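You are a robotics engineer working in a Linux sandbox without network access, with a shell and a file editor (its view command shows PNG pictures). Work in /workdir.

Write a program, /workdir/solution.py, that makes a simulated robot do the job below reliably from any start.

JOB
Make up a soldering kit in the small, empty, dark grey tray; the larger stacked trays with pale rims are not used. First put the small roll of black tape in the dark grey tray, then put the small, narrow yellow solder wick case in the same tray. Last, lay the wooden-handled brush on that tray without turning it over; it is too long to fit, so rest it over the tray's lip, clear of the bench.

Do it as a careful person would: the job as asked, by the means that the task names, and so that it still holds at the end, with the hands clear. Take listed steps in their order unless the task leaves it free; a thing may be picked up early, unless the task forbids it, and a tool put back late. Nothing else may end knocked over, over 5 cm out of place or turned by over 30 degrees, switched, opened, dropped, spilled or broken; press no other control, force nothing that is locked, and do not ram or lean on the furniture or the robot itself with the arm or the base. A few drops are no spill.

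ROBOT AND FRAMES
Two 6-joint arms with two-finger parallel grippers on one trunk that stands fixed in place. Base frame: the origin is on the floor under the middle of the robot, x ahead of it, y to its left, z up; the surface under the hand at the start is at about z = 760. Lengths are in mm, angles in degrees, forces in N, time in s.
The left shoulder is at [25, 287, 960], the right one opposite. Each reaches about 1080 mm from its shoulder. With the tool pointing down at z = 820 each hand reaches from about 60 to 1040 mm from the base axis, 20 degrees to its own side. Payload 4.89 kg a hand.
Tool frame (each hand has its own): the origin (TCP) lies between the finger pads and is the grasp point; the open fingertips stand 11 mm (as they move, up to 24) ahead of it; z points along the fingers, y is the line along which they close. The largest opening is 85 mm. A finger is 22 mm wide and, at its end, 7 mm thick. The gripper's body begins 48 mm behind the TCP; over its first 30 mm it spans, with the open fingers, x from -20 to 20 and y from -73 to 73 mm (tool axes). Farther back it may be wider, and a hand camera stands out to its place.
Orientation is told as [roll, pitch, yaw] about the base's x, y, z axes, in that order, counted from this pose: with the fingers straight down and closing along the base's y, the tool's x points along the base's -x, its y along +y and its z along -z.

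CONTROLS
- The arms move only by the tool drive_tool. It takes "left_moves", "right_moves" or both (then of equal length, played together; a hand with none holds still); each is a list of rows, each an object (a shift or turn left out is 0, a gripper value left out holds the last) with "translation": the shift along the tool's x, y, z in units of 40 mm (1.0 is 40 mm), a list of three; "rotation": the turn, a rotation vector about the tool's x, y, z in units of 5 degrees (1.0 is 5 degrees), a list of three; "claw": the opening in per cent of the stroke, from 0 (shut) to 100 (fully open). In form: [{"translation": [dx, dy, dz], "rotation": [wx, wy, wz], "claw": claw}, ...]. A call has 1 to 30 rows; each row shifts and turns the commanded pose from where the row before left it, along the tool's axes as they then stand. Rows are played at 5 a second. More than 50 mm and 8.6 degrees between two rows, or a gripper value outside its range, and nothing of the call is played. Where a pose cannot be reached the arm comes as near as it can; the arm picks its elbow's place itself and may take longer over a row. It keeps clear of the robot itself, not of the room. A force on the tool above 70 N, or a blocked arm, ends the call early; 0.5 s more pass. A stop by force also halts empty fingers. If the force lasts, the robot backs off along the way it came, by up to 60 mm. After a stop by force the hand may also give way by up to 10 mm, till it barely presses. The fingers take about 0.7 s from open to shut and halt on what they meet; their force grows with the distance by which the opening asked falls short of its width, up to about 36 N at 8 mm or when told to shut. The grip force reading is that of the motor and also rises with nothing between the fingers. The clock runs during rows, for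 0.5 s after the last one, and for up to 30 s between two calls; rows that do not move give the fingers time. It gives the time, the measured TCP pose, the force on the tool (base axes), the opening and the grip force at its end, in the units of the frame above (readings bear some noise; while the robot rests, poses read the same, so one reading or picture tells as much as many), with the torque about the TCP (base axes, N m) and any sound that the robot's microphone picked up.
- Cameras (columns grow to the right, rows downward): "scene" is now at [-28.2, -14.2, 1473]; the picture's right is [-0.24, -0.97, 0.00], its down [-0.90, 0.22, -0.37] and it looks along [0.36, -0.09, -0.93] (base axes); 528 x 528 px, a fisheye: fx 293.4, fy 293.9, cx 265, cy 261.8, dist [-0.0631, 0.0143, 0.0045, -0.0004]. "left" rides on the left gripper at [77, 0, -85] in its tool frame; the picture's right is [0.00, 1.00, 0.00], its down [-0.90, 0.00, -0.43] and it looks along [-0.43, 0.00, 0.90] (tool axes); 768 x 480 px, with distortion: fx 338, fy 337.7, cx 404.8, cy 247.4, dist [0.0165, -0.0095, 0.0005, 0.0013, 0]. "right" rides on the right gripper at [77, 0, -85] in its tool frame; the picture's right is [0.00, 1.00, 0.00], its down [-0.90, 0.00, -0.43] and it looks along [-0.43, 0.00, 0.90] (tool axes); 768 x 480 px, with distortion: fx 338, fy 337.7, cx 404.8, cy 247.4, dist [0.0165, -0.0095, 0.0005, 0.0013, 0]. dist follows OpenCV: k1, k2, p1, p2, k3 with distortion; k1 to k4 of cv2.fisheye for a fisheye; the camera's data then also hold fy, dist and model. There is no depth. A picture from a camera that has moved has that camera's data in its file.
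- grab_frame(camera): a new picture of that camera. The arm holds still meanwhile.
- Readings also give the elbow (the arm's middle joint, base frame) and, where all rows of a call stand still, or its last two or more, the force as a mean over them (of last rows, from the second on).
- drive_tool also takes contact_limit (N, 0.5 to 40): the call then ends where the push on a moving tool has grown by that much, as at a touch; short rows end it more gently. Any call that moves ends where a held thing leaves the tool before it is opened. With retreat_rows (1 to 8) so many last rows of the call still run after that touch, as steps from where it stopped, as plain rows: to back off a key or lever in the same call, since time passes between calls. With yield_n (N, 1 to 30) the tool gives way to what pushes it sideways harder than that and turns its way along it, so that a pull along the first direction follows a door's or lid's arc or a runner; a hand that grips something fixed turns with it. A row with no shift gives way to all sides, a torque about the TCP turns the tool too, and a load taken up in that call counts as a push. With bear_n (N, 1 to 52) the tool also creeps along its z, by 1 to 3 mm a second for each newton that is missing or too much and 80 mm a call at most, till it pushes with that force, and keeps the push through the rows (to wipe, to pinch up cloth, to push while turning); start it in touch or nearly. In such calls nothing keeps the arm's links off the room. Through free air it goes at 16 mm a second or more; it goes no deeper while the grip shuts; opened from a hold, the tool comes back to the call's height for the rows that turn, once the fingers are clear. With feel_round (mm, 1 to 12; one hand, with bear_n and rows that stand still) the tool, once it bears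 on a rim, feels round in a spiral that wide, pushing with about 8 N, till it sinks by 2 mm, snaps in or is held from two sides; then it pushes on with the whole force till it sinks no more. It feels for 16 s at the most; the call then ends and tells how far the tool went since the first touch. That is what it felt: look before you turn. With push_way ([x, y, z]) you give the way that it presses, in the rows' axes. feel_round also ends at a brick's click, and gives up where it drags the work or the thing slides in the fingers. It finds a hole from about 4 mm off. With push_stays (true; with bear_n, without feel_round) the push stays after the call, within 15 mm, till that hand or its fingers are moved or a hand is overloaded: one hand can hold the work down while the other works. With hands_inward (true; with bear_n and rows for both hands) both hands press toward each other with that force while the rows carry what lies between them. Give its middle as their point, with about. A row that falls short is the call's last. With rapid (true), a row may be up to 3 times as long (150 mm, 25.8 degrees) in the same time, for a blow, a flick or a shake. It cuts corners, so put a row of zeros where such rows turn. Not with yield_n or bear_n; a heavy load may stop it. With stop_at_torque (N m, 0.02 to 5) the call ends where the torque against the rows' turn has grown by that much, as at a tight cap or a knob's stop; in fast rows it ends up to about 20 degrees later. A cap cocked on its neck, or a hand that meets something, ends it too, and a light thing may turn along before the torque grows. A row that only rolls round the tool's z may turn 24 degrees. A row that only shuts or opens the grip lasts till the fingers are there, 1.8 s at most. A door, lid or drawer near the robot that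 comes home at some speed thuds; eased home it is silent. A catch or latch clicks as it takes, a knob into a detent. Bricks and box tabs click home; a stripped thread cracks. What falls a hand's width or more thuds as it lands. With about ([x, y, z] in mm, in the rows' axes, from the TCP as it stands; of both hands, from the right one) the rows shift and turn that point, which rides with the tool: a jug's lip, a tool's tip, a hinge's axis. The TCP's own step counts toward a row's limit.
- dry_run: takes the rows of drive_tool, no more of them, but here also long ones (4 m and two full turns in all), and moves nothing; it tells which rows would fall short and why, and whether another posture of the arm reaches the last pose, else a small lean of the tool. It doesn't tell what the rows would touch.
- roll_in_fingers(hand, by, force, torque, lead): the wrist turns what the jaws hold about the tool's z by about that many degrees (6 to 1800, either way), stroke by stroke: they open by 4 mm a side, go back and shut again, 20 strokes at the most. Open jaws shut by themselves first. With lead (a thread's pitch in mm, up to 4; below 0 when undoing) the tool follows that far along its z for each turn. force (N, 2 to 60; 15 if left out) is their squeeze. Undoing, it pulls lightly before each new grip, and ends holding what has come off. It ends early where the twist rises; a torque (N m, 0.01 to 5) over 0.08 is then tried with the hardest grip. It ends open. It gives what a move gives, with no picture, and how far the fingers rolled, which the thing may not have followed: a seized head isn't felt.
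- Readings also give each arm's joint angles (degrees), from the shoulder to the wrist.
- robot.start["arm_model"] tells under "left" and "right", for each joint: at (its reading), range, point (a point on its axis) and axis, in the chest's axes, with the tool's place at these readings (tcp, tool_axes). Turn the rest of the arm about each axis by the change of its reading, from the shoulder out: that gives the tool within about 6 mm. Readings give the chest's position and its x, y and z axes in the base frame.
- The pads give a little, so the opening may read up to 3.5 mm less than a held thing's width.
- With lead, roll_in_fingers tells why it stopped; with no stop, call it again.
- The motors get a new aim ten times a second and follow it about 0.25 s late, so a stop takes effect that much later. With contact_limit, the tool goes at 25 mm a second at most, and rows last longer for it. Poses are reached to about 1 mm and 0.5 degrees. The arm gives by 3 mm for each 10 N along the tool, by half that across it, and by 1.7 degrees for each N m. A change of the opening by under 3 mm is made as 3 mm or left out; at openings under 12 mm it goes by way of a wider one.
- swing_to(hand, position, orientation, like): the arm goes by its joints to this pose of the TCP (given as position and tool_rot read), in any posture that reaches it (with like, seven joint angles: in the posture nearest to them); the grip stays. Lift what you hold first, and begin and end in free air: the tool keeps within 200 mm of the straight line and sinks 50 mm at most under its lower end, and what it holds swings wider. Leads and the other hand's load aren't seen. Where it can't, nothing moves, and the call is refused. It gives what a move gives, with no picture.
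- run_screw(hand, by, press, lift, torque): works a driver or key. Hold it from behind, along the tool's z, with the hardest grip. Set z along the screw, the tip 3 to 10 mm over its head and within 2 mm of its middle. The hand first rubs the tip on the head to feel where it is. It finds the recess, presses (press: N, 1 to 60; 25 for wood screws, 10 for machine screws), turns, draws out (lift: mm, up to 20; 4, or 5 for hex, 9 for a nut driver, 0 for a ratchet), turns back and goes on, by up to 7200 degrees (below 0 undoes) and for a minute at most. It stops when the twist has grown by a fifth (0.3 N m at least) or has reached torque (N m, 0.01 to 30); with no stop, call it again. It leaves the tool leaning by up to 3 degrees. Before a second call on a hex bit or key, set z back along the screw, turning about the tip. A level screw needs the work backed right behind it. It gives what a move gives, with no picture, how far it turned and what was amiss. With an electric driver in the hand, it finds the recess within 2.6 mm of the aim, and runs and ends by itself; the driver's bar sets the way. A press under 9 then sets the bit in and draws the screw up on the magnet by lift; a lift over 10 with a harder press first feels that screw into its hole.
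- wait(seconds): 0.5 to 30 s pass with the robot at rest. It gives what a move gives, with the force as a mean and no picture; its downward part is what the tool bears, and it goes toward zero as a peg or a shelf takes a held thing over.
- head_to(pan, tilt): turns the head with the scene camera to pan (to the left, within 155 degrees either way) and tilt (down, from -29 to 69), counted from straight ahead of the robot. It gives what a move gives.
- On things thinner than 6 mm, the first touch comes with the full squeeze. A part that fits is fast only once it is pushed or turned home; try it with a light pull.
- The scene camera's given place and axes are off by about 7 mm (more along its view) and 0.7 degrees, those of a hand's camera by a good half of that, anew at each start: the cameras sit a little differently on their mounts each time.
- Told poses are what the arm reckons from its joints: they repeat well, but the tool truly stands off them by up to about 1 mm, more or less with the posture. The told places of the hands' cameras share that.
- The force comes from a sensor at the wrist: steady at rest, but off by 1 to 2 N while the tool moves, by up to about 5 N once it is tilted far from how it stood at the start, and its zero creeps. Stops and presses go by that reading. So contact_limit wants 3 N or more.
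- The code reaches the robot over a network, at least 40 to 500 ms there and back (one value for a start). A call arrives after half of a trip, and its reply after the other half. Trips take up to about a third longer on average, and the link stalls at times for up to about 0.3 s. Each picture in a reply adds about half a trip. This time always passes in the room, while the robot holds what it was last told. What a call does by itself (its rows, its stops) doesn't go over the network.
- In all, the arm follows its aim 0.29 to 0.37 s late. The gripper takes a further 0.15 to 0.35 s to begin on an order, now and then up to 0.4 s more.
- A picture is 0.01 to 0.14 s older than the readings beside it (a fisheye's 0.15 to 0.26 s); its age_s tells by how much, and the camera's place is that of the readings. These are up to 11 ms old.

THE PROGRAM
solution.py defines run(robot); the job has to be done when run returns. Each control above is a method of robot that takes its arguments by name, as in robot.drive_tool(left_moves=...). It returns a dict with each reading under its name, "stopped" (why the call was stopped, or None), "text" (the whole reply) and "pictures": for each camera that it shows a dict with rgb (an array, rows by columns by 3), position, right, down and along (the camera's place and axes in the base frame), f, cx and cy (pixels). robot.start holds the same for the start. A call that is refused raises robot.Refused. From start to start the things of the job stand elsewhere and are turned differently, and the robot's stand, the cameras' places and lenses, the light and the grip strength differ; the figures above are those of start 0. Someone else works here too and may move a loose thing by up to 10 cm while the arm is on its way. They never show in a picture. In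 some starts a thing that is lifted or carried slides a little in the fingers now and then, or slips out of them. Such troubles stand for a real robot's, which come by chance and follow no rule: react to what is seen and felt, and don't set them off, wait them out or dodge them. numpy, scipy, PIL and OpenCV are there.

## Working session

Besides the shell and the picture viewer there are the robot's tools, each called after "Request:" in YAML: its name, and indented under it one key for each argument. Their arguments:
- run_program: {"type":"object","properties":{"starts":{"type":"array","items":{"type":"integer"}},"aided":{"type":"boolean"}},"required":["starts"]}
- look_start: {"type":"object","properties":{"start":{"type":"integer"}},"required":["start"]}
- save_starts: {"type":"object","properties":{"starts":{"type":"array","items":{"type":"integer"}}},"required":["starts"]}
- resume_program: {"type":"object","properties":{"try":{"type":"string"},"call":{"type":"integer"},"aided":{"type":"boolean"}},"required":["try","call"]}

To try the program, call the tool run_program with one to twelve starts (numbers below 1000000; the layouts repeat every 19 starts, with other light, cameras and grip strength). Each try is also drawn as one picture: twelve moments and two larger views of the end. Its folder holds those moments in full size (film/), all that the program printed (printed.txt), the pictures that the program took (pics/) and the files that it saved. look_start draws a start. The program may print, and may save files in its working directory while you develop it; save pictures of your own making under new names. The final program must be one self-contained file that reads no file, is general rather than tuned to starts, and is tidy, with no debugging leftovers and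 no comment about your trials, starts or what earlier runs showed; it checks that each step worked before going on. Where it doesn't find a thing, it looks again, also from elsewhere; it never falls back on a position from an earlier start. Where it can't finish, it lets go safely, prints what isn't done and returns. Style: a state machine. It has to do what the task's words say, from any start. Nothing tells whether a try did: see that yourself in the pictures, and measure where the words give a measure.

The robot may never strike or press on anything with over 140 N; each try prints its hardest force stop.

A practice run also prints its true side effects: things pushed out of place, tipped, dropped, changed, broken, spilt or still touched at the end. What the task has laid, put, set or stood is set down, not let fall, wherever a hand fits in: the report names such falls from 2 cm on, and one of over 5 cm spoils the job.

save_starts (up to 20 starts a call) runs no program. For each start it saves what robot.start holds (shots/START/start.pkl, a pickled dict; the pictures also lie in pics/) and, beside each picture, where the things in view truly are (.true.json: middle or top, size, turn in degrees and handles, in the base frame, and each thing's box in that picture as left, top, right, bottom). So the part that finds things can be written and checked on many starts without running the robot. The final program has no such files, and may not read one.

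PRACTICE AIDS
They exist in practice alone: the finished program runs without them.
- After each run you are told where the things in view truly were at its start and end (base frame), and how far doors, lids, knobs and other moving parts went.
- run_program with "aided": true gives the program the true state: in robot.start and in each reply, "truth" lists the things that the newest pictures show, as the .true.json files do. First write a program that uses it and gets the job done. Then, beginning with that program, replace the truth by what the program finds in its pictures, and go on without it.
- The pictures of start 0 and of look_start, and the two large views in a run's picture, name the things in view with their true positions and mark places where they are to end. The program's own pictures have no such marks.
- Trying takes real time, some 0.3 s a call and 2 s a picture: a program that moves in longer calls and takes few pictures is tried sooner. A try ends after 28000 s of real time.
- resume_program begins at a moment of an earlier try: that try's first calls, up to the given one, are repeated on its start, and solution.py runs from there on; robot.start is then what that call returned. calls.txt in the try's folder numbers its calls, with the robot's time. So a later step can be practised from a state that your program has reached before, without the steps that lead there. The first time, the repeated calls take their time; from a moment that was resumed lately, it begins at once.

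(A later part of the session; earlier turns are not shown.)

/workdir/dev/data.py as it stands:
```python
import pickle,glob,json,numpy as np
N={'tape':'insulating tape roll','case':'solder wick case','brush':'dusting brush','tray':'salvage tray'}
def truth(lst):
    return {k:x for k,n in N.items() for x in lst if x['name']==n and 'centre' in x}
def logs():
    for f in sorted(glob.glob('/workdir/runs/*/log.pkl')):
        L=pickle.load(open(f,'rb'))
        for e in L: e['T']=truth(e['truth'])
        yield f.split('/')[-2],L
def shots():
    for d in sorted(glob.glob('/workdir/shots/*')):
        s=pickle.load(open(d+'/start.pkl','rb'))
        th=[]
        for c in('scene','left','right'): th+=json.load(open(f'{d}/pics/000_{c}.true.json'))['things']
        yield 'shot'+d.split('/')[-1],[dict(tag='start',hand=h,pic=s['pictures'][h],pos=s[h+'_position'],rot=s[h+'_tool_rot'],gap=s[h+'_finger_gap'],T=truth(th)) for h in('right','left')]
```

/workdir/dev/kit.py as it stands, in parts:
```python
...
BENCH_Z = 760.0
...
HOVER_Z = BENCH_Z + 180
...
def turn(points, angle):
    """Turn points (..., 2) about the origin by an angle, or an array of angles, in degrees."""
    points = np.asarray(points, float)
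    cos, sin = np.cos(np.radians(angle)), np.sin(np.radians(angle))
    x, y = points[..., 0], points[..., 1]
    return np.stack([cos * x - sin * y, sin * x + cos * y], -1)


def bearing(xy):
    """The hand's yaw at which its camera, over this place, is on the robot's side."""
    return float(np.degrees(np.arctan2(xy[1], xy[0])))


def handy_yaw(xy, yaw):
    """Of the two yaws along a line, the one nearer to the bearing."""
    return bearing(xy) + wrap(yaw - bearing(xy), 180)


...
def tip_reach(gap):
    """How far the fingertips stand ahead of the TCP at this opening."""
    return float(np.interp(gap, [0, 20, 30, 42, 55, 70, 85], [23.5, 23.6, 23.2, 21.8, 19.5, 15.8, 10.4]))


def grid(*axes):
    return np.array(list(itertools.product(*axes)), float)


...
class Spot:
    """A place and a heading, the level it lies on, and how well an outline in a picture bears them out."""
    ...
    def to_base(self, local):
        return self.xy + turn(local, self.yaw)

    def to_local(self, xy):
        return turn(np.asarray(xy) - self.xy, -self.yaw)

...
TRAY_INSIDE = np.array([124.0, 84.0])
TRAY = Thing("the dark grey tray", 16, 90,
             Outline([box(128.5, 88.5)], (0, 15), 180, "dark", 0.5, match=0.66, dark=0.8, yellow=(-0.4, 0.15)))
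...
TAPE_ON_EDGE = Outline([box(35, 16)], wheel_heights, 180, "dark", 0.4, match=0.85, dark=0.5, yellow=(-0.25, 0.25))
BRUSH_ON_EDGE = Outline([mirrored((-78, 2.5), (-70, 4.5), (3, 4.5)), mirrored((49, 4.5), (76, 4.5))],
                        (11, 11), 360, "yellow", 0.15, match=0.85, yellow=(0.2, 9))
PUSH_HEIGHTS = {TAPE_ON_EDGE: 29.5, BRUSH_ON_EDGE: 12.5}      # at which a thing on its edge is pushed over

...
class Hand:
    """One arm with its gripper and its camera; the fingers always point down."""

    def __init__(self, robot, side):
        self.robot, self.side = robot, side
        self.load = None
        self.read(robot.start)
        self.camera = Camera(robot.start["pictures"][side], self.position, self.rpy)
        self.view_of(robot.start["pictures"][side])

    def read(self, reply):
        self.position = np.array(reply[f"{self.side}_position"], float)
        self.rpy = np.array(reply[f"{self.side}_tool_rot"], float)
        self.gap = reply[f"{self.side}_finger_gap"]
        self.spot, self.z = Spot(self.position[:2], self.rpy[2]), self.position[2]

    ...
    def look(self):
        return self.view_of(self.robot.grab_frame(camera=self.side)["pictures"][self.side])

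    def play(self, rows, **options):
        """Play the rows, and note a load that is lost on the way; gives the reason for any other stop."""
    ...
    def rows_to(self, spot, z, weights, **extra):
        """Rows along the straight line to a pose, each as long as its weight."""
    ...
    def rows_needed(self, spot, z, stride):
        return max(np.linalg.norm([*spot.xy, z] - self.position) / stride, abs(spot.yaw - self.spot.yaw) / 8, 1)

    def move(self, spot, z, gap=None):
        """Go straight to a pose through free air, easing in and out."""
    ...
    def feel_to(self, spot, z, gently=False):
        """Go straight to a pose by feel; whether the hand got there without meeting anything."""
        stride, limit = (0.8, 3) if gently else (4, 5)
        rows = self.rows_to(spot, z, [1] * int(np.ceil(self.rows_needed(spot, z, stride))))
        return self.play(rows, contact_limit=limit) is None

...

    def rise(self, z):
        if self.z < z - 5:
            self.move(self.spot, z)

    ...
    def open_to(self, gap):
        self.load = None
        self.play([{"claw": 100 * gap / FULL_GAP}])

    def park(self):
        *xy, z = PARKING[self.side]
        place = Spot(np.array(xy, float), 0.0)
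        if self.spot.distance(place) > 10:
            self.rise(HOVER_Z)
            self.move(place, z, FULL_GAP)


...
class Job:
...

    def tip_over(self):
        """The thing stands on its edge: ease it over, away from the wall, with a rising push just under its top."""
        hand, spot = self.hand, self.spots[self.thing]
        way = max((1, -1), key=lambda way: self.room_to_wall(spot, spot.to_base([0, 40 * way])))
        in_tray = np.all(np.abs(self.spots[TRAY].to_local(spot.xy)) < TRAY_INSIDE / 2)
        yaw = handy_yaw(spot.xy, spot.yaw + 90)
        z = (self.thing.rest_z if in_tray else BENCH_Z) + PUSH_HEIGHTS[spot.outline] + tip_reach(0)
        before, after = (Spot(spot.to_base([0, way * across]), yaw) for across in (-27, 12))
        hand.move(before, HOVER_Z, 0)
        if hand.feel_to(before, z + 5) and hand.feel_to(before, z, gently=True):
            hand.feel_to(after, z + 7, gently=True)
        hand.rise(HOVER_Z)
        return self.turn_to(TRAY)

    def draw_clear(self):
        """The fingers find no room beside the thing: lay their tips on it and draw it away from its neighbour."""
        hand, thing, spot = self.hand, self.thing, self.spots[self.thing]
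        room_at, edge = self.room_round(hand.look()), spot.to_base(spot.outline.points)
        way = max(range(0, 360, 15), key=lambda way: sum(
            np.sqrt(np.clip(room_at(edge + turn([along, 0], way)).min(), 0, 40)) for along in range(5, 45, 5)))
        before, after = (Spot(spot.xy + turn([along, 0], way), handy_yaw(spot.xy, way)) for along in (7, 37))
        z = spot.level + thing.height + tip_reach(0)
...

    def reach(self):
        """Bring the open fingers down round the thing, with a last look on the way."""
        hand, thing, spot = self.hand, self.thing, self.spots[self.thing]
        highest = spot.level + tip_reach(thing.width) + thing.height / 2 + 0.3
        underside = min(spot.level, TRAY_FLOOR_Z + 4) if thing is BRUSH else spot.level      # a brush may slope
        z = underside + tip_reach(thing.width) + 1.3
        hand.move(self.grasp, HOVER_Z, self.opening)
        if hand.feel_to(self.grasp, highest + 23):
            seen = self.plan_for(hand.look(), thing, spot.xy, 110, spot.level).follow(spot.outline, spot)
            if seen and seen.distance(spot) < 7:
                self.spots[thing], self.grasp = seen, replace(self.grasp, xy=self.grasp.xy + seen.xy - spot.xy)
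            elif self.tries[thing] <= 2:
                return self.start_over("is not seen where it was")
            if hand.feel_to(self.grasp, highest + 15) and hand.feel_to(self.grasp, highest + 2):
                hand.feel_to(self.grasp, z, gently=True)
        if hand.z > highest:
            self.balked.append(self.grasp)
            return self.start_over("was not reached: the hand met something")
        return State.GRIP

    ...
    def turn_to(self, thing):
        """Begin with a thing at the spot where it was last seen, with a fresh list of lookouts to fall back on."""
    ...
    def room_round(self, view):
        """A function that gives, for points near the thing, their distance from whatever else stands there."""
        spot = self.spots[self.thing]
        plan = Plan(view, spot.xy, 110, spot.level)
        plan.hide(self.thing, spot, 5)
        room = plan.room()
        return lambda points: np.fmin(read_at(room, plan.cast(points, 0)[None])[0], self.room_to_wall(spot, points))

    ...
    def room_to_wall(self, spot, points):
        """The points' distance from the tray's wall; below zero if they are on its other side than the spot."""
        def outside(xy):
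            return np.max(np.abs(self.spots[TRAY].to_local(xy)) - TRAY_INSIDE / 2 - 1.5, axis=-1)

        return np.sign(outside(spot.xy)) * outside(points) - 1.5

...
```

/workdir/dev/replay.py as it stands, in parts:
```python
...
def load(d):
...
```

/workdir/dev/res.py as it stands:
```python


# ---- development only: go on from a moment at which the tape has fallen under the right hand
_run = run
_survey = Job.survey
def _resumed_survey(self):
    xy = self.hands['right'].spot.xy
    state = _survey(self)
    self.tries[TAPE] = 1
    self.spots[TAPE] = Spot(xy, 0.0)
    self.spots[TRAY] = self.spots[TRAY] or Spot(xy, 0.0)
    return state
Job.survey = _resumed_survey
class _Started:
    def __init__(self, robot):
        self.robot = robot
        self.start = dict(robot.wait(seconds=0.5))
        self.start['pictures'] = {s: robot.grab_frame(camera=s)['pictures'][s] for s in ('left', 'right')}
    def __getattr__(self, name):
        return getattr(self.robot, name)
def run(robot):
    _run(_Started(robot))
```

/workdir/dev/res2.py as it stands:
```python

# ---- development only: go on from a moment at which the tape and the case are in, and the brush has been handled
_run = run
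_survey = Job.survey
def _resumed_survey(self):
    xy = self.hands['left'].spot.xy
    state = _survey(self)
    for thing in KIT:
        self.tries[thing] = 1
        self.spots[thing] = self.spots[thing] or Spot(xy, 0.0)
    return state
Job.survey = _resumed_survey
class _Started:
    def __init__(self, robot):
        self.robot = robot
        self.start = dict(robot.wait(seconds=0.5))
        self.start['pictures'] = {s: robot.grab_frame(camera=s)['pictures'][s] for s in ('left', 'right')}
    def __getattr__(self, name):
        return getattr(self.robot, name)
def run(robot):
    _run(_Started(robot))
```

Request:
resume_program:
  try: "runs/032_start20001"
  call: 68
  aided: true

```text
start 20001: the program ran to its end; ended at 398 s after 81 calls; force stops 0; side effects: none; picture: runs/033_start20001/film.png
truly, at the start (base frame, mm): insulating tape roll middle [445.0, -289.0, 768.0], turned 54.0 degrees; salvage tray top [474.0, -8.0, 764.0], turned -39.0 degrees; solder wick case middle [467.0, -420.0, 764.0], turned -5.0 degrees; dusting brush middle [409.0, 251.0, 766.0], turned -68.0 degrees; salvage tray middle [474.0, -8.0, 768.0], turned -39.0 degrees; flux carton middle [676.0, 185.0, 782.0], turned 82.0 degrees; glue carton middle [685.0, 293.0, 781.0], turned 85.0 degrees; gel pen middle [807.0, 201.0, 815.0], turned 84.0 degrees; ballpoint pen middle [819.0, 207.0, 827.0], turned 89.0 degrees; foam-lined tray middle [753.0, -496.0, 778.0], turned 94.0 degrees; foam-lined tray middle [730.0, -498.0, 766.0], turned 97.0 degrees; pen cup middle [801.0, 214.0, 790.0], turned 90.0 degrees; multimeter dial middle [715.0, 475.0, 926.0], turned to 0.0 degrees (shut 0.0, open 180.0); multimeter middle [711.0, 476.0, 908.0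], turned 89.0 degrees; red test lead middle [834.0, 316.0, 821.0]; black test lead middle [792.0, 389.0, 832.0]
truly, at the end (base frame, mm): insulating tape roll middle [445.0, -4.0, 772.0], turned 129.0 degrees; salvage tray top [474.0, -8.0, 764.0], turned -39.0 degrees; solder wick case middle [486.0, -39.0, 768.0], turned -39.0 degrees; dusting brush middle [199.0, -21.0, 52.0], turned -78.0 degrees; salvage tray middle [474.0, -8.0, 768.0], turned -39.0 degrees; video cord middle [400.0, -717.0, 850.0]; mini computer middle [510.0, -632.0, 779.0], turned 90.0 degrees; monitor middle [485.0, -840.0, 974.0], turned 90.0 degrees
truly, parts that move: multimeter dial turns from 0 (shut) to 180 (open) degrees: 0 at the start, 0 to 0 on the way, 0 at the end
the tape: in place
the solder wick case: in place
the brush: NOT DONE
stopped early: the brush was not found
```

```bash
cd /workdir/dev; python3 tr.py 033_start20001 | cut -c1-250; ls ../runs/033_start20001/pics | grep png | tr '\n' ' '; head -40 ../runs/033_start20001/calls.txt | tr '\n' ';'
```

```text
5 survey -> INSPECT dark r [ 450 -299 1099] 0.0 gap 84 ([475, -7.4], 141, 760, 1.0, 1.0) || tape [445, -4, 772] y129 t0 L[-25, -15] ; case [486, -39, 768] y-39 t0 L[29, -17] ; brush [422, 217, 770] y-108 t90 L[-182, 142] ; tray [474, -8, 768] y-39 t0
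7 inspect -> LOCATE brush r [474 -7.2 940] -1.1 gap 84 ([425, 215], 255, 760, 0.73, 1.0) || 
10 locate -> TIP_OVER brush l [425 216 939. ] 75 gap 85 ([422, 216], 252, 760, 1.0, 1.0) || 
17 tip_over -> INSPECT dark l [409 220 940. ] -17 gap 0.0 ([473, -9.1], 141, 760, 1.0, 1.0) || 
19 inspect -> LOCATE brush l [472 -9.4 941] -1.1 gap 84 ([422, 216], 252, 760, 1.0, 1.0) || brush [394, 227, 770] y-108 t90 L[-210, 132]
23 locate -> TIP_OVER brush l [393 226 938] 71 gap 84 ([394, 226], 252, 760, 1.0, 1.0) || 
30 tip_over -> INSPECT dark l [381 230 939] -18 gap 0.0 ([474, -7.4], 141, 760, 1.0, 1.0) || 
32 inspect -> LOCATE brush l [475 -7. 940] -1.0 gap 84 ([394, 226], 252, 760, 1.0, 1.0) || brush [199, -21, 52] y-78 t180 L[-206, -183]
34 locate -> SEARCH brush l [393 226 940] 71 gap 84 ([394, 226], 252, 760, 1.0, 1.0) || 
77 search -> FINISH brush r [ 399 -420. 1019] -0.1 gap 85 ([394, 226], 252, 760, 1.0, 1.0) || 
78 finish -> END brush r [ 280 -480. 1100] 0.0 gap 85 ([394, 226], 252, 760, 1.0, 1.0) || 
087_left.png 089_left.png 090_right.png 093_left.png 095_right.png 099_right.png 103_left.png 114_left.png 116_left.png 119_left.png 130_left.png 132_left.png 135_left.png 137_left.png 139_left.png 142_left.png 144_left.png 147_left.png 149_left.png 153_right.png 155_right.png 157_right.png 160_right.png 163_left.png 165_left.png 167_left.png 170_left.png 172_left.png 174_left.png 177_right.png 180_right.png 182_right.png 1 4.2 s drive_tool;2 4.3 s grab_frame;3 6.8 s drive_tool;4 6.8 s grab_frame;5 20.7 s drive_tool;6 23.6 s drive_tool;7 23.7 s grab_frame;8 27.5 s drive_tool;9 27.6 s grab_frame;10 29.6 s drive_tool;11 36.4 s drive_tool;12 37.5 s drive_tool;13 37.6 s grab_frame;14 39.0 s drive_tool;15 40.5 s drive_tool;16 43.4 s drive_tool;17 45.8 s drive_tool;18 47.3 s drive_tool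;19 50.9 s drive_tool;20 51.0 s grab_frame;21 52.5 s drive_tool;22 54.2 s drive_tool;23 58.9 s drive_tool;24 59.0 s grab_frame;25 61.0 s drive_tool;26 62.6 s drive_tool;27 64.3 s drive_tool;28 66.8 s drive_tool;29 66.9 s grab_frame;30 72.1 s drive_tool;31 72.2 s grab_frame;32 74.3 s drive_tool;33 81.1 s drive_tool;34 82.4 s drive_tool;35 82.5 s grab_frame;36 83.9 s drive_tool;37 85.5 s drive_tool;38 87.8 s drive_tool;39 89.3 s drive_tool;40 90.8 s drive_tool;
```

```bash
cd /workdir/dev; python3 - <<'E'
s=open('kit.py').read()
def rep(a,b):
    global s
    assert s.count(a)==1,(a,s.count(a))
    s=s.replace(a,b)
a=s.index("    def tip_over(self):"); b=s.index("    def reach(self):")
s=s[:a]+'''    def tip_over(self):
        """The thing stands on its edge: roll it over, away from the tray's wall if there is room on that side."""
        spot, room_at = self.spots[self.thing], self.room_round(self.hand.look())
        sides = [spot.to_base(grid([0], way * np.arange(15, 42, 3))) for way in (1, -1)]
        side = max(sides, key=lambda side: (min(*room_at(side), 3), self.room_to_wall(spot, side[-1])))
        in_tray = np.all(np.abs(self.spots[TRAY].to_local(spot.xy)) < TRAY_INSIDE / 2)
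        top = (self.thing.rest_z if in_tray else BENCH_Z) + ON_EDGE_HEIGHTS[spot.outline]
        self.hand.drag(spot.xy, bearing(side[-1] - spot.xy), (0, 16), top)
        return self.turn_to(TRAY)

    def draw_clear(self):
        """The fingers find no room beside the thing: draw it away from its neighbour."""
        spot, room_at = self.spots[self.thing], self.room_round(self.hand.look())
        edge = spot.to_base(spot.outline.points)
        way = max(range(0, 360, 15), key=lambda way: sum(
            np.sqrt(np.clip(room_at(edge + turn([along, 0], way)).min(), 0, 40)) for along in range(5, 45, 5)))
        self.hand.drag(spot.xy, way, (7, 37), spot.level + self.thing.height)
        self.balked.clear()
        return self.turn_to(self.thing if spot.level == BENCH_Z else TRAY)

'''+s[b:]
rep('''    def rise(self, z):
''','''    def drag(self, xy, way, stretch, top):
        """Lay the shut fingertips on a top at this height, and draw them over a stretch that is counted from xy."""
        start, goal = (Spot(xy + turn([along, 0], way), handy_yaw(xy, way)) for along in stretch)
        z = top + tip_reach(0)
        self.move(start, HOVER_Z, 0)
        if self.feel_to(start, z + 10) and not self.feel_to(start, z - 7, gently=True) and self.z < z + 4:
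            self.play(self.rows_to(goal, self.z, [1] * 10), bear_n=4)
        self.rise(HOVER_Z)

    def rise(self, z):
''')
rep("PUSH_HEIGHTS = {TAPE_ON_EDGE: 29.5, BRUSH_ON_EDGE: 12.5}      # at which a thing on its edge is pushed over","ON_EDGE_HEIGHTS = {TAPE_ON_EDGE: 35.5, BRUSH_ON_EDGE: 18.0}")
s=s.replace("PUSH_HEIGHTS","ON_EDGE_HEIGHTS")
open('kit.py','w').write(s)
E
cat kit.py tail.py res2.py > ../solution.py
```

```text
(no output)
```

Request:
resume_program:
  try: "runs/032_start20001"
  call: 68
  aided: true

```text
start 20001: the program ran to its end; ended at 535 s after 135 calls; force stops 0; side effects: none; picture: runs/034_start20001/film.png
truly, at the start (base frame, mm): insulating tape roll middle [445.0, -289.0, 768.0], turned 54.0 degrees; salvage tray top [474.0, -8.0, 764.0], turned -39.0 degrees; solder wick case middle [467.0, -420.0, 764.0], turned -5.0 degrees; dusting brush middle [409.0, 251.0, 766.0], turned -68.0 degrees; salvage tray middle [474.0, -8.0, 768.0], turned -39.0 degrees; flux carton middle [676.0, 185.0, 782.0], turned 82.0 degrees; glue carton middle [685.0, 293.0, 781.0], turned 85.0 degrees; gel pen middle [807.0, 201.0, 815.0], turned 84.0 degrees; ballpoint pen middle [819.0, 207.0, 827.0], turned 89.0 degrees; foam-lined tray middle [753.0, -496.0, 778.0], turned 94.0 degrees; foam-lined tray middle [730.0, -498.0, 766.0], turned 97.0 degrees; pen cup middle [801.0, 214.0, 790.0], turned 90.0 degrees; multimeter dial middle [715.0, 475.0, 926.0], turned to 0.0 degrees (shut 0.0, open 180.0); multimeter middle [711.0, 476.0, 908.0], turned 89.0 degrees; red test lead middle [834.0, 316.0, 821.0]; black test lead middle [792.0, 389.0, 832.0]
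truly, at the end (base frame, mm): insulating tape roll middle [445.0, -4.0, 772.0], turned 129.0 degrees; salvage tray top [474.0, -8.0, 764.0], turned -39.0 degrees; solder wick case middle [486.0, -39.0, 768.0], turned -39.0 degrees; dusting brush middle [407.0, 218.0, 770.0], turned -109.0 degrees; salvage tray middle [474.0, -8.0, 768.0], turned -39.0 degrees; video cord middle [400.0, -717.0, 850.0]; mini computer middle [510.0, -632.0, 779.0], turned 90.0 degrees; monitor middle [485.0, -840.0, 974.0], turned 90.0 degrees
truly, parts that move: multimeter dial turns from 0 (shut) to 180 (open) degrees: 0 at the start, 0 to 0 on the way, 0 at the end
the tape: in place
the solder wick case: in place
the brush: NOT DONE
stopped early: the brush could not be put in its place
```

```bash
cd /workdir/dev; python3 tr.py 034_start20001 | cut -c1-250 | head -30
```

```text
5 survey -> INSPECT dark r [ 450. -299 1099] 0.0 gap 84 ([471, -13], 141, 760, 1.0, 1.0) || tape [445, -4, 772] y129 t0 L[-25, -15] ; case [486, -39, 768] y-39 t0 L[29, -17] ; brush [422, 217, 770] y-108 t90 L[-182, 142] ; tray [474, -8, 768] y-39 t0
7 inspect -> LOCATE brush r [470 -13 940] -1.6 gap 85 ([432, 183], 0, 760, 0.0, 0.0) || 
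12 locate -> TIP_OVER brush l [422. 216 940] 72 gap 85 ([422, 216], 252, 760, 1.0, 1.0) || 
19 tip_over -> INSPECT dark l [407 221. 938] -17 gap 0.0 ([473, -9.0], 141, 760, 1.0, 1.0) || STOP z803 F[0, 0, 1]
21 inspect -> LOCATE brush l [472 -8.9 940] -1.3 gap 84 ([422, 216], 252, 760, 1.0, 1.0) || brush [409, 223, 770] y-108 t90 L[-196, 139]
23 locate -> TIP_OVER brush l [421 215 939] 72 gap 84 ([408, 221], 252, 760, 1.0, 1.0) || 
30 tip_over -> INSPECT dark l [423 217 938] -17 gap 0.0 ([473, -7.3], 141, 760, 1.0, 1.0) || STOP z803 F[0, 0, 0]
32 inspect -> LOCATE brush l [473 -7.5 939] -1.1 gap 84 ([408, 221], 252, 760, 1.0, 1.0) || brush [422, 218, 770] y-108 t90 L[-183, 143]
34 locate -> TIP_OVER brush l [408 221 940] 72 gap 84 ([422, 217], 252, 760, 1.0, 1.0) || 
41 tip_over -> INSPECT dark l [406 221 938] -17 gap 0.0 ([473, -7.4], 141, 760, 1.0, 1.0) || STOP z803 F[0, 0, 0]
43 inspect -> LOCATE brush l [474. -7.9 938] -1.2 gap 85 ([422, 217], 252, 760, 1.0, 1.0) || brush [407, 222, 770] y-108 t90 L[-197, 137]
45 locate -> TIP_OVER brush l [421 217 941] 72 gap 85 ([406, 220], 252, 760, 1.0, 1.0) || 
52 tip_over -> INSPECT dark l [420 215 939] -18 gap 0.0 ([473, -7.4], 141, 760, 1.0, 1.0) || STOP z803 F[0, 0, 0]
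54 inspect -> LOCATE brush l [474 -6.7 938] -0.7 gap 85 ([406, 220], 252, 760, 1.0, 1.0) || brush [421, 216, 770] y-108 t90 L[-182, 141]
56 locate -> TIP_OVER brush l [406 220 939] 72 gap 85 ([421, 214], 252, 760, 1.0, 1.0) || 
63 tip_over -> INSPECT dark l [406 220 938] -18 gap 0.0 ([473, -7.6], 141, 760, 1.0, 1.0) || STOP z803 F[0, 0, 1]
65 inspect -> LOCATE brush l [473 -7.9 940] -0.8 gap 85 ([421, 214], 252, 760, 1.0, 1.0) || brush [408, 221, 770] y-108 t90 L[-195, 136]
67 locate -> TIP_OVER brush l [421 215 940] 71 gap 85 ([407, 220], 252, 760, 1.0, 1.0) || 
74 tip_over -> INSPECT dark l [422 215 938] -18 gap 0.0 ([473, -7.3], 141, 760, 1.0, 1.0) || STOP z803 F[0, 0, 0]
76 inspect -> LOCATE brush l [474 -7.2 938] -0.8 gap 85 ([407, 220], 252, 760, 1.0, 1.0) || brush [422, 217, 770] y-108 t90 L[-182, 142]
78 locate -> TIP_OVER brush l [407 220 940] 71 gap 85 ([422, 215], 251, 760, 1.0, 1.0) || 
85 tip_over -> INSPECT dark l [407 221 938] -18 gap 0.0 ([473, -7.4], 141, 760, 1.0, 1.0) || STOP z803 F[0, 0, 0]
87 inspect -> LOCATE brush l [473 -7.9 939] -1.2 gap 84 ([422, 215], 251, 760, 1.0, 1.0) || brush [407, 221, 770] y-109 t90 L[-196, 136]
89 locate -> TIP_OVER brush l [421 215 940] 71 gap 84 ([406, 220], 251, 760, 1.0, 1.0) || 
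96 tip_over -> INSPECT dark l [421 215 939. ] -18 gap 0.0 ([473, -7.4], 141, 760, 1.0, 1.0) || STOP z803 F[0, 0, 0]
98 inspect -> LOCATE brush l [474 -7.3 941. ] -0.9 gap 85 ([406, 220], 251, 760, 1.0, 1.0) || brush [421, 216, 770] y-109 t90 L[-182, 141]
100 locate -> TIP_OVER brush l [405 221 940] 71 gap 85 ([421, 214], 251, 760, 1.0, 1.0) || 
107 tip_over -> INSPECT dark l [406 219 938] -19 gap 0.0 ([473, -7.4], 141, 760, 1.0, 1.0) || STOP z803 F[0, 0, 1]
109 inspect -> LOCATE brush l [473 -7.1 940] -0.8 gap 85 ([421, 214], 251, 760, 1.0, 1.0) || brush [406, 220, 770] y-109 t90 L[-196, 134]
111 locate -> TIP_OVER brush l [421 215 940] 71 gap 85 ([405, 219], 251, 760, 1.0, 1.0) || 
```

```bash
cd /workdir/dev; python3 - <<'E'
s=open('kit.py').read()
def rep(a,b):
    global s
    assert s.count(a)==1,(a,s.count(a))
    s=s.replace(a,b)
a=s.index("    def tip_over(self):"); b=s.index("    def reach(self):")
s=s[:a]+'''    def tip_over(self):
        """The thing stands on its edge: lean it over, away from the tray's wall if there is room on that side."""
        hand, spot, room_at = self.hand, self.spots[self.thing], self.room_round(self.hand.look())
        grasp = Spot(spot.xy, handy_yaw(spot.xy, spot.yaw))
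        lanes = {side: grasp.to_base(grid([0], side * np.arange(15, 42, 3))) for side in (1, -1)}
        side = max(lanes, key=lambda side: (min(*room_at(lanes[side]), 3), self.room_to_wall(spot, lanes[side][-1])))
        in_tray = np.all(np.abs(self.spots[TRAY].to_local(spot.xy)) < TRAY_INSIDE / 2)
        depth = PINCH_HEIGHTS[spot.outline] + tip_reach(spot.outline.width)
        z = (self.thing.rest_z if in_tray else BENCH_Z) + depth
        hand.move(grasp, HOVER_Z, spot.outline.width + 19)
        if hand.feel_to(grasp, z + 20) and hand.feel_to(grasp, z, gently=True):
            hand.lean_over(side, depth)
        hand.rise(HOVER_Z)
        return self.turn_to(TRAY)

    def draw_clear(self):
        """The fingers find no room beside the thing: lay their tips on it and draw it away from its neighbour."""
        hand, spot, room_at = self.hand, self.spots[self.thing], self.room_round(self.hand.look())
        edge = spot.to_base(spot.outline.points)
        way = max(range(0, 360, 15), key=lambda way: sum(
            np.sqrt(np.clip(room_at(edge + turn([along, 0], way)).min(), 0, 40)) for along in range(5, 45, 5)))
        start, goal = (Spot(spot.xy + turn([along, 0], way), handy_yaw(spot.xy, way)) for along in (7, 37))
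        z = spot.level + self.thing.height + tip_reach(0)
        hand.move(start, HOVER_Z, 0)
        if hand.feel_to(start, z + 10) and not hand.feel_to(start, z - 7, gently=True) and hand.z < z + 4:
            hand.play(hand.rows_to(goal, hand.z, [1] * 10), bear_n=4)
        hand.rise(HOVER_Z)
        self.balked.clear()
        return self.turn_to(self.thing if spot.level == BENCH_Z else TRAY)

'''+s[b:]
a=s.index("    def drag(self"); b=s.index("    def rise(self, z):")
s=s[:a]+s[b:]
rep('''    def park(self):
''','''    def lean_over(self, side, depth):
        """Pinch an upright thing, lean it to one side about its foot, this far under the TCP, and draw back."""
        self.play([{"claw": 0}])
        lift, lean, back = {"translation": [0, 0, -0.15]}, {"rotation": [side, 0, 0]}, {"translation": [0, 0, -0.1]}
        self.play([lift, *[lean] * 9], about=[0, 0, depth], contact_limit=8)
        self.open_to(self.gap + 10)
        self.play([back] * 10)

    def park(self):
''')
rep('''        return max(np.linalg.norm([*spot.xy, z] - self.position) / stride, abs(spot.yaw - self.spot.yaw) / 8, 1)
''','''        shift, twist = [*spot.xy, z] - self.position, [0, 0, spot.yaw] - self.rpy
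        return max(np.linalg.norm(shift) / stride, np.linalg.norm(twist) / 8, 1)
''')
rep("ON_EDGE_HEIGHTS = {TAPE_ON_EDGE: 35.5, BRUSH_ON_EDGE: 18.0}","PINCH_HEIGHTS = {TAPE_ON_EDGE: 23.0, BRUSH_ON_EDGE: 9.0}      # of the fingertips, to lean a thing over")
s=s.replace("ON_EDGE_HEIGHTS","PINCH_HEIGHTS")
rep('"""One arm with its gripper and its camera; the fingers always point down."""','"""One arm with its gripper and its camera; its poses are those with the fingers pointing down."""')
open('kit.py','w').write(s)
E
cat kit.py tail.py res2.py > ../solution.py
```

```text
(no output)
```

Request:
resume_program:
  try: "runs/032_start20001"
  call: 68
  aided: true

```text
start 20001: the program ran to its end; ended at 301 s after 66 calls; force stops 0; side effects: none; picture: runs/035_start20001/film.png
truly, at the start (base frame, mm): insulating tape roll middle [445.0, -289.0, 768.0], turned 54.0 degrees; salvage tray top [474.0, -8.0, 764.0], turned -39.0 degrees; solder wick case middle [467.0, -420.0, 764.0], turned -5.0 degrees; dusting brush middle [409.0, 251.0, 766.0], turned -68.0 degrees; salvage tray middle [474.0, -8.0, 768.0], turned -39.0 degrees; flux carton middle [676.0, 185.0, 782.0], turned 82.0 degrees; glue carton middle [685.0, 293.0, 781.0], turned 85.0 degrees; gel pen middle [807.0, 201.0, 815.0], turned 84.0 degrees; ballpoint pen middle [819.0, 207.0, 827.0], turned 89.0 degrees; foam-lined tray middle [753.0, -496.0, 778.0], turned 94.0 degrees; foam-lined tray middle [730.0, -498.0, 766.0], turned 97.0 degrees; pen cup middle [801.0, 214.0, 790.0], turned 90.0 degrees; multimeter dial middle [715.0, 475.0, 926.0], turned to 0.0 degrees (shut 0.0, open 180.0); multimeter middle [711.0, 476.0, 908.0], turned 89.0 degrees; red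 test lead middle [834.0, 316.0, 821.0]; black test lead middle [792.0, 389.0, 832.0]
truly, at the end (base frame, mm): insulating tape roll middle [445.0, -4.0, 772.0], turned 129.0 degrees; salvage tray top [474.0, -8.0, 764.0], turned -39.0 degrees; solder wick case middle [486.0, -39.0, 768.0], turned -39.0 degrees; dusting brush middle [486.0, 13.0, 781.0], turned 140.0 degrees; salvage tray middle [474.0, -8.0, 768.0], turned -39.0 degrees; video cord middle [400.0, -717.0, 850.0]; mini computer middle [510.0, -632.0, 779.0], turned 90.0 degrees; monitor middle [485.0, -840.0, 974.0], turned 90.0 degrees
truly, parts that move: multimeter dial turns from 0 (shut) to 180 (open) degrees: 0 at the start, 0 to 0 on the way, 0 at the end
the brush slipped out of the fingers; looking again
the tape: in place
the solder wick case: in place
the brush: in place
```

```bash
cd /workdir/dev; python3 tr.py 035_start20001 | cut -c1-250 | head -16
```

```text
5 survey -> INSPECT dark r [ 450 -300 1099] 0.0 gap 85 ([471, -13], 141, 760, 1.0, 1.0) || tape [445, -4, 772] y129 t0 L[-25, -15] ; case [486, -39, 768] y-39 t0 L[29, -17] ; brush [422, 217, 770] y-108 t90 L[-182, 142] ; tray [474, -8, 768] y-39 t0 
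7 inspect -> LOCATE brush r [469 -13 940] -1.7 gap 84 ([432, 183], 0, 760, 0.0, 0.0) || 
12 locate -> TIP_OVER brush l [421 216 940] 72 gap 85 ([422, 216], 252, 760, 1.0, 1.0) || 
22 tip_over -> INSPECT dark l [403 222 939] 72 gap 22 ([473, -9.0], 141, 760, 1.0, 1.0) || 
24 inspect -> LOCATE brush l [472 -8.4 939] -1.1 gap 85 ([422, 216], 252, 760, 1.0, 1.0) || brush [409, 221, 766] y-108 t0 L[-195, 137]
26 locate -> REACH brush l [422 216. 938] 72 gap 85 ([409, 221], 252, 760, 0.97, 1.0) || 
33 reach -> GRIP brush l [409 223 784] 72 gap 28 ([409, 223], 252, 760, 1.0, 1.0) || 
35 grip -> CARRY brush l [409 223 821. ] 72 gap 18 ([409, 223], 252, 760, 1.0, 1.0) ('held', -0.0) || 
38 carry -> LOCATE brush l [440 136 939] 26 gap 28 ([440, 136], 207, 760, 0.0, 0.0) || STOP z821 F[-1, 1, 1]
42 locate -> REACH brush l [427 165 940] 46 gap 84 ([426, 164], 226, 760, 0.96, 1.0) || brush [426, 164, 766] y-134 t0 L[-146, 103]
49 reach -> GRIP brush l [426 165 785. ] 46 gap 37 ([427, 165], 226, 760, 0.95, 1.0) || 
51 grip -> CARRY brush l [426 165 820] 46 gap 18 ([427, 165], 226, 760, 0.95, 1.0) ('held', 0.2) || 
53 carry -> SET_DOWN brush l [488 10 821] -39 gap 18 ([427, 165], 226, 760, 0.95, 1.0) ('held', 0.0) || brush [487, 12, 803] y140 t0 L[-2, 24]
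60 set_down -> INSPECT dark l [487 11. 940] -39 gap 26 ([473, -6.5], 141, 760, 1.0, 0.39) || STOP z801 F[0, 0, 1] ; brush [486, 13, 782] y141 t1 L[-4, 24]
62 inspect -> FINISH dark l [473 -6.8 939] -0.7 gap 85 ([473, -7.5], 141, 760, 0.78, 1.0) || brush [486, 13, 781] y140 t1 L[-4, 24]
63 finish -> END dark l [ 279 480 1098] 0.1 gap 85 ([473, -7.5], 141, 760, 0.78, 1.0) || 
```

```bash
cd /workdir/dev; python3 - <<'E'
import glob,pickle
from data import truth
from kit import turn
import numpy as np
for f in sorted(glob.glob('/workdir/runs/*/replies.pkl')):
    start,log=pickle.load(open(f,'rb')); tray=None
    ncalls=len(open(f.replace('replies.pkl','calls.txt')).readlines())
    for i,(name,kw,rep,state) in enumerate(log):
        T=truth(rep.get('truth',[])); tray=T.get('tray',tray); t=T.get('tape')
        if t and 80<t['tilt']<100:
            print(f.split('/')[-2],'call',i+1,'of',len(log),ncalls,state,kw.get('camera'),t['centre'],turn(np.subtract(t['centre'][:2],tray['centre'][:2]),-tray['yaw']).round()); break
E
```

```text
006_start50 call 20 of 254 254 carry None [566.0, -111.0, 781.0] [ 22. -12.]
006_start53 call 38 of 91 91 grip None [574.0, 39.0, 782.0] [-32. -53.]
006_start55 call 20 of 77 77 carry None [496.0, -18.0, 777.0] [ 30. -60.]
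007_start50 call 20 of 134 134 carry None [567.0, -108.0, 781.0] [ 22. -15.]
011_start50 call 20 of 160 160 carry None [579.0, -135.0, 782.0] [4. 9.]
017_start107 call 35 of 99 99 carry None [625.0, -69.0, 777.0] [-27. -65.]
017_start109 call 35 of 129 129 carry None [432.0, 44.0, 777.0] [-37.  59.]
021_start107 call 1 of 80 120 survey None [625.0, -69.0, 777.0] [-27. -65.]
026_start107 call 1 of 95 135 survey None [625.0, -69.0, 777.0] [-27. -65.]
027_start109 call 1 of 86 126 survey None [432.0, 44.0, 777.0] [-37.  59.]
028_start50 call 1 of 55 80 survey None [567.0, -108.0, 781.0] [ 22. -15.]
029_start50 call 1 of 106 131 survey None [567.0, -108.0, 781.0] [ 22. -15.]
030_start50 call 1 of 85 110 survey None [567.0, -108.0, 781.0] [ 22. -15.]
```

```bash
cd /workdir/dev; cat kit.py tail.py res.py > ../solution.py; sed -n 19,27p ../runs/011_start50/calls.txt | tr '\n' ';'; echo; sed -n 19,27p ../runs/006_start55/calls.txt | tr '\n' ';'; echo; python3 tr.py 006_start55 15 32 | cut -c1-200; python3 tr.py 011_start50 15 32 | cut -c1-200
```

```text
19 48.4 s drive_tool;20 49.8 s drive_tool;21 51.2 s drive_tool;22 53.1 s drive_tool;23 56.5 s drive_tool;24 56.5 s grab_frame;25 61.1 s drive_tool;26 67.8 s drive_tool;27 68.8 s drive_tool;
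19 50.2 s drive_tool;20 51.8 s drive_tool;21 53.8 s drive_tool;22 56.0 s drive_tool;23 56.3 s grab_frame;24 58.9 s drive_tool;25 59.2 s grab_frame;26 62.0 s drive_tool;27 62.3 s grab_frame;
16 reach -> GRIP tape r [ 519 -220 783] -23 gap 54 ([519, -220], 0, 760, 1.0, 1.0) || 
18 grip -> CARRY tape r [ 519 -220 819] -23 gap 35 ([519, -220], 0, 760, 1.0, 1.0) ('held', 0.0) || 
21 carry -> LOCATE tape r [501. -30. 940] -33 gap 54 ([501, -29], -34, 760, 0.0, 0.0) || 
23 locate -> SEARCH tape r [501 -29 939] -3.6 gap 85 ([501, -29], -34, 760, 0.0, 0.0) || tape [496, -18, 777] y167 t90 L[30, -60]
16 reach -> GRIP tape r [ 506 -354 783] -34 gap 54 ([506, -354], 0, 760, 1.0, 1.0) || 
18 grip -> CARRY tape r [ 506 -354 819] -34 gap 34 ([506, -354], 0, 760, 1.0, 1.0) ('held', 0.0) || 
22 carry -> LOCATE tape r [ 555 -140 940. ] -102 gap 54 ([555, -139], -102, 760, 0.0, 0.0) || 
24 locate -> REACH tape r [ 554 -139 939] -14 gap 84 ([576, -132], 0, 764, 0.76, 1.0) || tape [577, -132, 781] y127 t90 L[7, 7]
31 reach -> GRIP tape r [ 579. -133 787] -88 gap 54 ([578, -133], 0, 764, 0.64, 1.0) || 
```

Request:
resume_program:
  try: "runs/017_start107"
  call: 40
  aided: true

```text
start 107: the program ran to its end; ended at 291 s after 93 calls; force stops 0; side effects: none; picture: runs/036_start107/film.png
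truly, at the start (base frame, mm): insulating tape roll middle [507.0, -356.0, 768.0], turned -140.0 degrees; salvage tray top [585.0, -127.0, 764.0], turned 168.0 degrees; solder wick case middle [495.0, -268.0, 764.0], turned 88.0 degrees; dusting brush middle [506.0, 164.0, 766.0], turned 38.0 degrees; salvage tray middle [585.0, -127.0, 768.0], turned 168.0 degrees; mini computer middle [560.0, -632.0, 779.0], turned 90.0 degrees; flux carton middle [726.0, 185.0, 782.0], turned 82.0 degrees; monitor middle [535.0, -840.0, 974.0], turned 90.0 degrees; foam-lined tray middle [780.0, -498.0, 766.0], turned 97.0 degrees; foam-lined tray middle [803.0, -496.0, 778.0], turned 94.0 degrees; rosin lid middle [713.0, -122.0, 803.0], turned 90.0 degrees; glue carton middle [735.0, 293.0, 781.0], turned 85.0 degrees; rosin pot middle [713.0, -122.0, 779.0], turned 90.0 degrees; gel pen middle [857.0, 201.0, 815.0], turned 84.0 degrees; ballpoint pen middle [869.0, 207.0, 827.0], turned 89.0 degrees; keyboard cord middle [824.0, -689.0, 765.0]
truly, at the end (base frame, mm): insulating tape roll middle [471.0, -122.0, 772.0], turned -87.0 degrees; salvage tray top [499.0, -113.0, 764.0], turned 168.0 degrees; solder wick case middle [522.0, -134.0, 768.0], turned 168.0 degrees; dusting brush middle [502.0, -90.0, 781.0], turned -11.0 degrees; salvage tray middle [499.0, -113.0, 768.0], turned 168.0 degrees; video cord middle [450.0, -717.0, 850.0]; monitor middle [535.0, -840.0, 974.0], turned 90.0 degrees; mini computer middle [560.0, -632.0, 779.0], turned 90.0 degrees
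truly, parts that move: multimeter dial turns from 0 (shut) to 180 (open) degrees: 0 at the start, 0 to 0 on the way, 0 at the end
the tape: in place
the solder wick case: in place
the brush: in place
```

Request:
resume_program:
  try: "runs/017_start109"
  call: 40
  aided: true

```text
start 109: the program ran to its end; ended at 285 s after 91 calls; force stops 0; side effects: none; picture: runs/037_start109/film.png
truly, at the start (base frame, mm): insulating tape roll middle [576.0, -33.0, 768.0], turned -90.0 degrees; salvage tray top [400.0, -18.0, 764.0], turned -59.0 degrees; solder wick case middle [491.0, -347.0, 764.0], turned -31.0 degrees; dusting brush middle [510.0, 238.0, 766.0], turned -132.0 degrees; salvage tray middle [400.0, -18.0, 768.0], turned -59.0 degrees; glue carton middle [635.0, 293.0, 781.0], turned 85.0 degrees; flux carton middle [626.0, 185.0, 782.0], turned 82.0 degrees; multimeter dial middle [665.0, 476.0, 926.0], turned to 0.0 degrees (shut 0.0, open 180.0); multimeter middle [661.0, 476.0, 908.0], turned 89.0 degrees; ballpoint pen middle [769.0, 207.0, 827.0], turned 89.0 degrees; gel pen middle [757.0, 201.0, 815.0], turned 84.0 degrees; black test lead middle [742.0, 390.0, 832.0]; red test lead middle [784.0, 316.0, 821.0]; pen cup middle [751.0, 214.0, 790.0], turned 90.0 degrees; soldering tip cleaner middle [709.0, 400.0, 788.0], turned 72.0 degrees; parts cabinet middle [663.0, 506.0, 827.0], turned 89.0 degrees
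truly, at the end (base frame, mm): insulating tape roll middle [373.0, -4.0, 772.0], turned 23.0 degrees; salvage tray top [400.0, -18.0, 764.0], turned -59.0 degrees; solder wick case middle [402.0, -49.0, 768.0], turned -59.0 degrees; dusting brush middle [416.0, 0.0, 781.0], turned 122.0 degrees; salvage tray middle [400.0, -18.0, 768.0], turned -59.0 degrees; video cord middle [350.0, -717.0, 850.0]; mini computer middle [460.0, -632.0, 779.0], turned 90.0 degrees; monitor middle [435.0, -840.0, 974.0], turned 90.0 degrees; multimeter dial middle [665.0, 476.0, 926.0], turned to 0.0 degrees (shut 0.0, open 180.0); multimeter middle [661.0, 476.0, 908.0], turned 89.0 degrees
truly, parts that move: multimeter dial turns from 0 (shut) to 180 (open) degrees: 0 at the start, 0 to 0 on the way, 0 at the end
the tape: in place
the solder wick case: in place
the brush: in place
```

Request:
resume_program:
  try: "runs/007_start50"
  call: 25
  aided: true

```text
start 50: the program ran to its end; ended at 254 s after 91 calls; force stops 0; side effects: none; picture: runs/038_start50/film.png
truly, at the start (base frame, mm): insulating tape roll middle [507.0, -356.0, 768.0], turned -140.0 degrees; salvage tray top [585.0, -127.0, 764.0], turned 168.0 degrees; solder wick case middle [495.0, -268.0, 764.0], turned 88.0 degrees; dusting brush middle [506.0, 164.0, 766.0], turned 38.0 degrees; salvage tray middle [585.0, -127.0, 768.0], turned 168.0 degrees; flux carton middle [726.0, 185.0, 782.0], turned 82.0 degrees; rosin lid middle [713.0, -122.0, 803.0], turned 90.0 degrees; rosin pot middle [713.0, -122.0, 779.0], turned 90.0 degrees; gel pen middle [857.0, 201.0, 815.0], turned 84.0 degrees; coin buzzer middle [728.0, -137.0, 762.0], turned 90.0 degrees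; ballpoint pen middle [869.0, 207.0, 827.0], turned 89.0 degrees; glue carton middle [735.0, 293.0, 781.0], turned 85.0 degrees; pen cup middle [851.0, 214.0, 790.0], turned 90.0 degrees; mini computer middle [560.0, -632.0, 779.0], turned 90.0 degrees; marker cap middle [995.0, 5.0, 879.0], turned 90.0 degrees; red test lead middle [884.0, 316.0, 821.0]
truly, at the end (base frame, mm): insulating tape roll middle [557.0, -137.0, 772.0], turned 128.0 degrees; salvage tray top [585.0, -127.0, 764.0], turned 168.0 degrees; solder wick case middle [610.0, -147.0, 768.0], turned 168.0 degrees; dusting brush middle [590.0, -105.0, 781.0], turned -12.0 degrees; salvage tray middle [585.0, -127.0, 768.0], turned 168.0 degrees; video cord middle [450.0, -717.0, 850.0]; monitor middle [535.0, -840.0, 974.0], turned 90.0 degrees; mini computer middle [560.0, -632.0, 779.0], turned 90.0 degrees
truly, parts that move: multimeter dial turns from 0 (shut) to 180 (open) degrees: 0 at the start, 0 to 0 on the way, 0 at the end
the tape: in place
the solder wick case: in place
the brush: in place
```

```bash
cd /workdir/dev; for r in 036_start107 037_start109 038_start50; do echo $r; python3 tr.py $r 0 45 | cut -c1-210 | head -9; done
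```

```text
036_start107
5 survey -> INSPECT dark r [ 449 -298 1101] 0.0 gap 85 ([584, -124], 168, 760, 0.95, 0.91) || tape [625, -69, 777] y-170 t90 L[-27, -65] ; case [495, -268, 764] y88 t0 L[59, 157] ; brush [506, 164, 766] y38 t0 
7 inspect -> LOCATE tape r [ 584 -124 940] -12 gap 85 ([625, -69], 11, 760, 0.93, 1.0) || 
9 locate -> TIP_OVER tape r [625 -69 939] -6.5 gap 85 ([624, -69], 11, 760, 1.0, 1.0) || 
18 tip_over -> INSPECT dark r [612 -9. 939] 11 gap 26 ([583, -126], 169, 760, 1.0, 1.0) || 
22 inspect -> LOCATE tape r [ 497 -112 940] -12 gap 85 ([611, -54], 98, 760, 1.0, 1.0) || tape [621, -53, 768] y-170 t180 L[-107, -84] ; tray [499, -113, 768] y168 t0 L[0, 0]
24 locate -> REACH tape r [611 -54 939] -5.1 gap 85 ([619, -53], 0, 760, 1.0, 1.0) || 
31 reach -> GRIP tape r [619 -52 783] -4.7 gap 54 ([619, -52], 0, 760, 1.0, 1.0) || 
33 grip -> CARRY tape r [620. -52 820. ] -4.7 gap 36 ([619, -52], 0, 760, 1.0, 1.0) ('held', 0.0) || 
35 carry -> SET_DOWN tape r [ 468 -123 819] 78 gap 36 ([619, -52], 0, 760, 1.0, 1.0) ('held', 0.0) || tape [470, -123, 804] y-86 t180 L[26, 16]
037_start109
5 survey -> INSPECT dark r [ 449 -299 1100] 0.0 gap 85 ([398, -10], 121, 760, 0.88, 1.0) || tape [432, 44, 777] y-57 t90 L[-37, 59] ; case [491, -347, 764] y-31 t0 L[329, -91] ; brush [510, 238, 766] y-132 t0 L
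7 inspect -> LOCATE tape r [397 -11 938] -1.5 gap 85 ([430, 46], 122, 760, 1.0, 1.0) || 
9 locate -> TIP_OVER tape r [431. 46 940] 5.9 gap 85 ([430, 46], 122, 760, 1.0, 1.0) || 
18 tip_over -> INSPECT dark r [482 79 940. ] -57 gap 26 ([398, -15], 121, 760, 0.87, 1.0) || 
20 inspect -> LOCATE tape r [398. -16 939] -2.2 gap 85 ([446, 55], 0, 760, 1.0, 1.0) || tape [447, 54, 768] y15 t180 L[-38, 77]
22 locate -> REACH tape r [445 56 939] 7.2 gap 85 ([445, 55], 0, 760, 0.92, 1.0) || 
29 reach -> GRIP tape r [445 53 783] 22 gap 55 ([446, 53], 0, 760, 1.0, 1.0) || 
31 grip -> CARRY tape r [446 53 819] 22 gap 35 ([446, 53], 0, 760, 1.0, 1.0) ('held', 0.5) || 
33 carry -> SET_DOWN tape r [371 -2. 819] 30 gap 35 ([446, 53], 0, 760, 1.0, 1.0) ('held', 0.5) || tape [372, -1, 804] y24 t180 L[-29, -15]
038_start50
5 survey -> INSPECT dark r [ 449 -299 1100] -0.3 gap 85 ([579, -132], 168, 760, 0.93, 0.93) || tape [567, -108, 781] y155 t90 L[22, -15] ; case [495, -268, 764] y88 t0 L[59, 157] ; brush [506, 164, 766] y38 t0 
7 inspect -> LOCATE tape r [ 578 -131 940] -12 gap 85 ([567, -106], 154, 760, 0.86, 1.0) || 
9 locate -> TIP_OVER tape r [ 567 -106 939] -10 gap 85 ([567, -106], 154, 760, 1.0, 1.0) || 
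18 tip_over -> INSPECT dark r [ 540 -161 940. ] -26 gap 25 ([583, -125], 168, 760, 1.0, 1.0) || 
20 inspect -> LOCATE tape r [ 583 -124 940] -12 gap 85 ([558, -122], 0, 764, 0.78, 1.0) || tape [560, -124, 772] y82 t180 L[25, 2]
22 locate -> REACH tape r [ 559. -123. 940] -12 gap 85 ([558, -122], 0, 764, 0.82, 1.0) || 
29 reach -> GRIP tape r [ 558 -123 787] 32 gap 45 ([558, -123], 0, 764, 0.75, 1.0) || 
31 grip -> CARRY tape r [ 558 -123 819] 32 gap 36 ([558, -123], 0, 764, 0.75, 1.0) ('held', 0.2) || 
33 carry -> SET_DOWN tape r [ 556 -136 819] 78 gap 36 ([558, -123], 0, 764, 0.75, 1.0) ('held', 0.2) || tape [557, -137, 804] y128 t180 L[25, 16]
```

```bash
cd /workdir/dev; cat kit.py tail.py res2.py > ../solution.py
```

```text
(no output)
```

Request:
resume_program:
  try: "runs/031_start20001"
  call: 42
  aided: true

```text
start 20001: the program ran to its end; ended at 314 s after 91 calls; force stops 0; side effects: none; picture: runs/039_start20001/film.png
truly, at the start (base frame, mm): insulating tape roll middle [445.0, -289.0, 768.0], turned 54.0 degrees; salvage tray top [474.0, -8.0, 764.0], turned -39.0 degrees; solder wick case middle [467.0, -420.0, 764.0], turned -5.0 degrees; dusting brush middle [409.0, 251.0, 766.0], turned -68.0 degrees; salvage tray middle [474.0, -8.0, 768.0], turned -39.0 degrees; flux carton middle [676.0, 185.0, 782.0], turned 82.0 degrees; glue carton middle [685.0, 293.0, 781.0], turned 85.0 degrees; gel pen middle [807.0, 201.0, 815.0], turned 84.0 degrees; ballpoint pen middle [819.0, 207.0, 827.0], turned 89.0 degrees; foam-lined tray middle [753.0, -496.0, 778.0], turned 94.0 degrees; foam-lined tray middle [730.0, -498.0, 766.0], turned 97.0 degrees; pen cup middle [801.0, 214.0, 790.0], turned 90.0 degrees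; multimeter dial middle [715.0, 475.0, 926.0], turned to 0.0 degrees (shut 0.0, open 180.0); multimeter middle [711.0, 476.0, 908.0], turned 89.0 degrees; red test lead middle [834.0, 316.0, 821.0]; black test lead middle [792.0, 389.0, 832.0]
truly, at the end (base frame, mm): insulating tape roll middle [446.0, -5.0, 772.0], turned 138.0 degrees; salvage tray top [474.0, -8.0, 764.0], turned -39.0 degrees; solder wick case middle [485.0, -37.0, 768.0], turned -39.0 degrees; dusting brush middle [485.0, 12.0, 781.0], turned 142.0 degrees; salvage tray middle [474.0, -8.0, 768.0], turned -39.0 degrees; video cord middle [400.0, -717.0, 850.0]; mini computer middle [510.0, -632.0, 779.0], turned 90.0 degrees; monitor middle [485.0, -840.0, 974.0], turned 90.0 degrees
truly, parts that move: multimeter dial turns from 0 (shut) to 180 (open) degrees: 0 at the start, 0 to 0 on the way, 0 at the end
the solder wick case was not reached: the hand met something; looking again
the solder wick case was not reached: the hand met something; looking again
the tape: in place
the solder wick case: in place
the brush: in place
```

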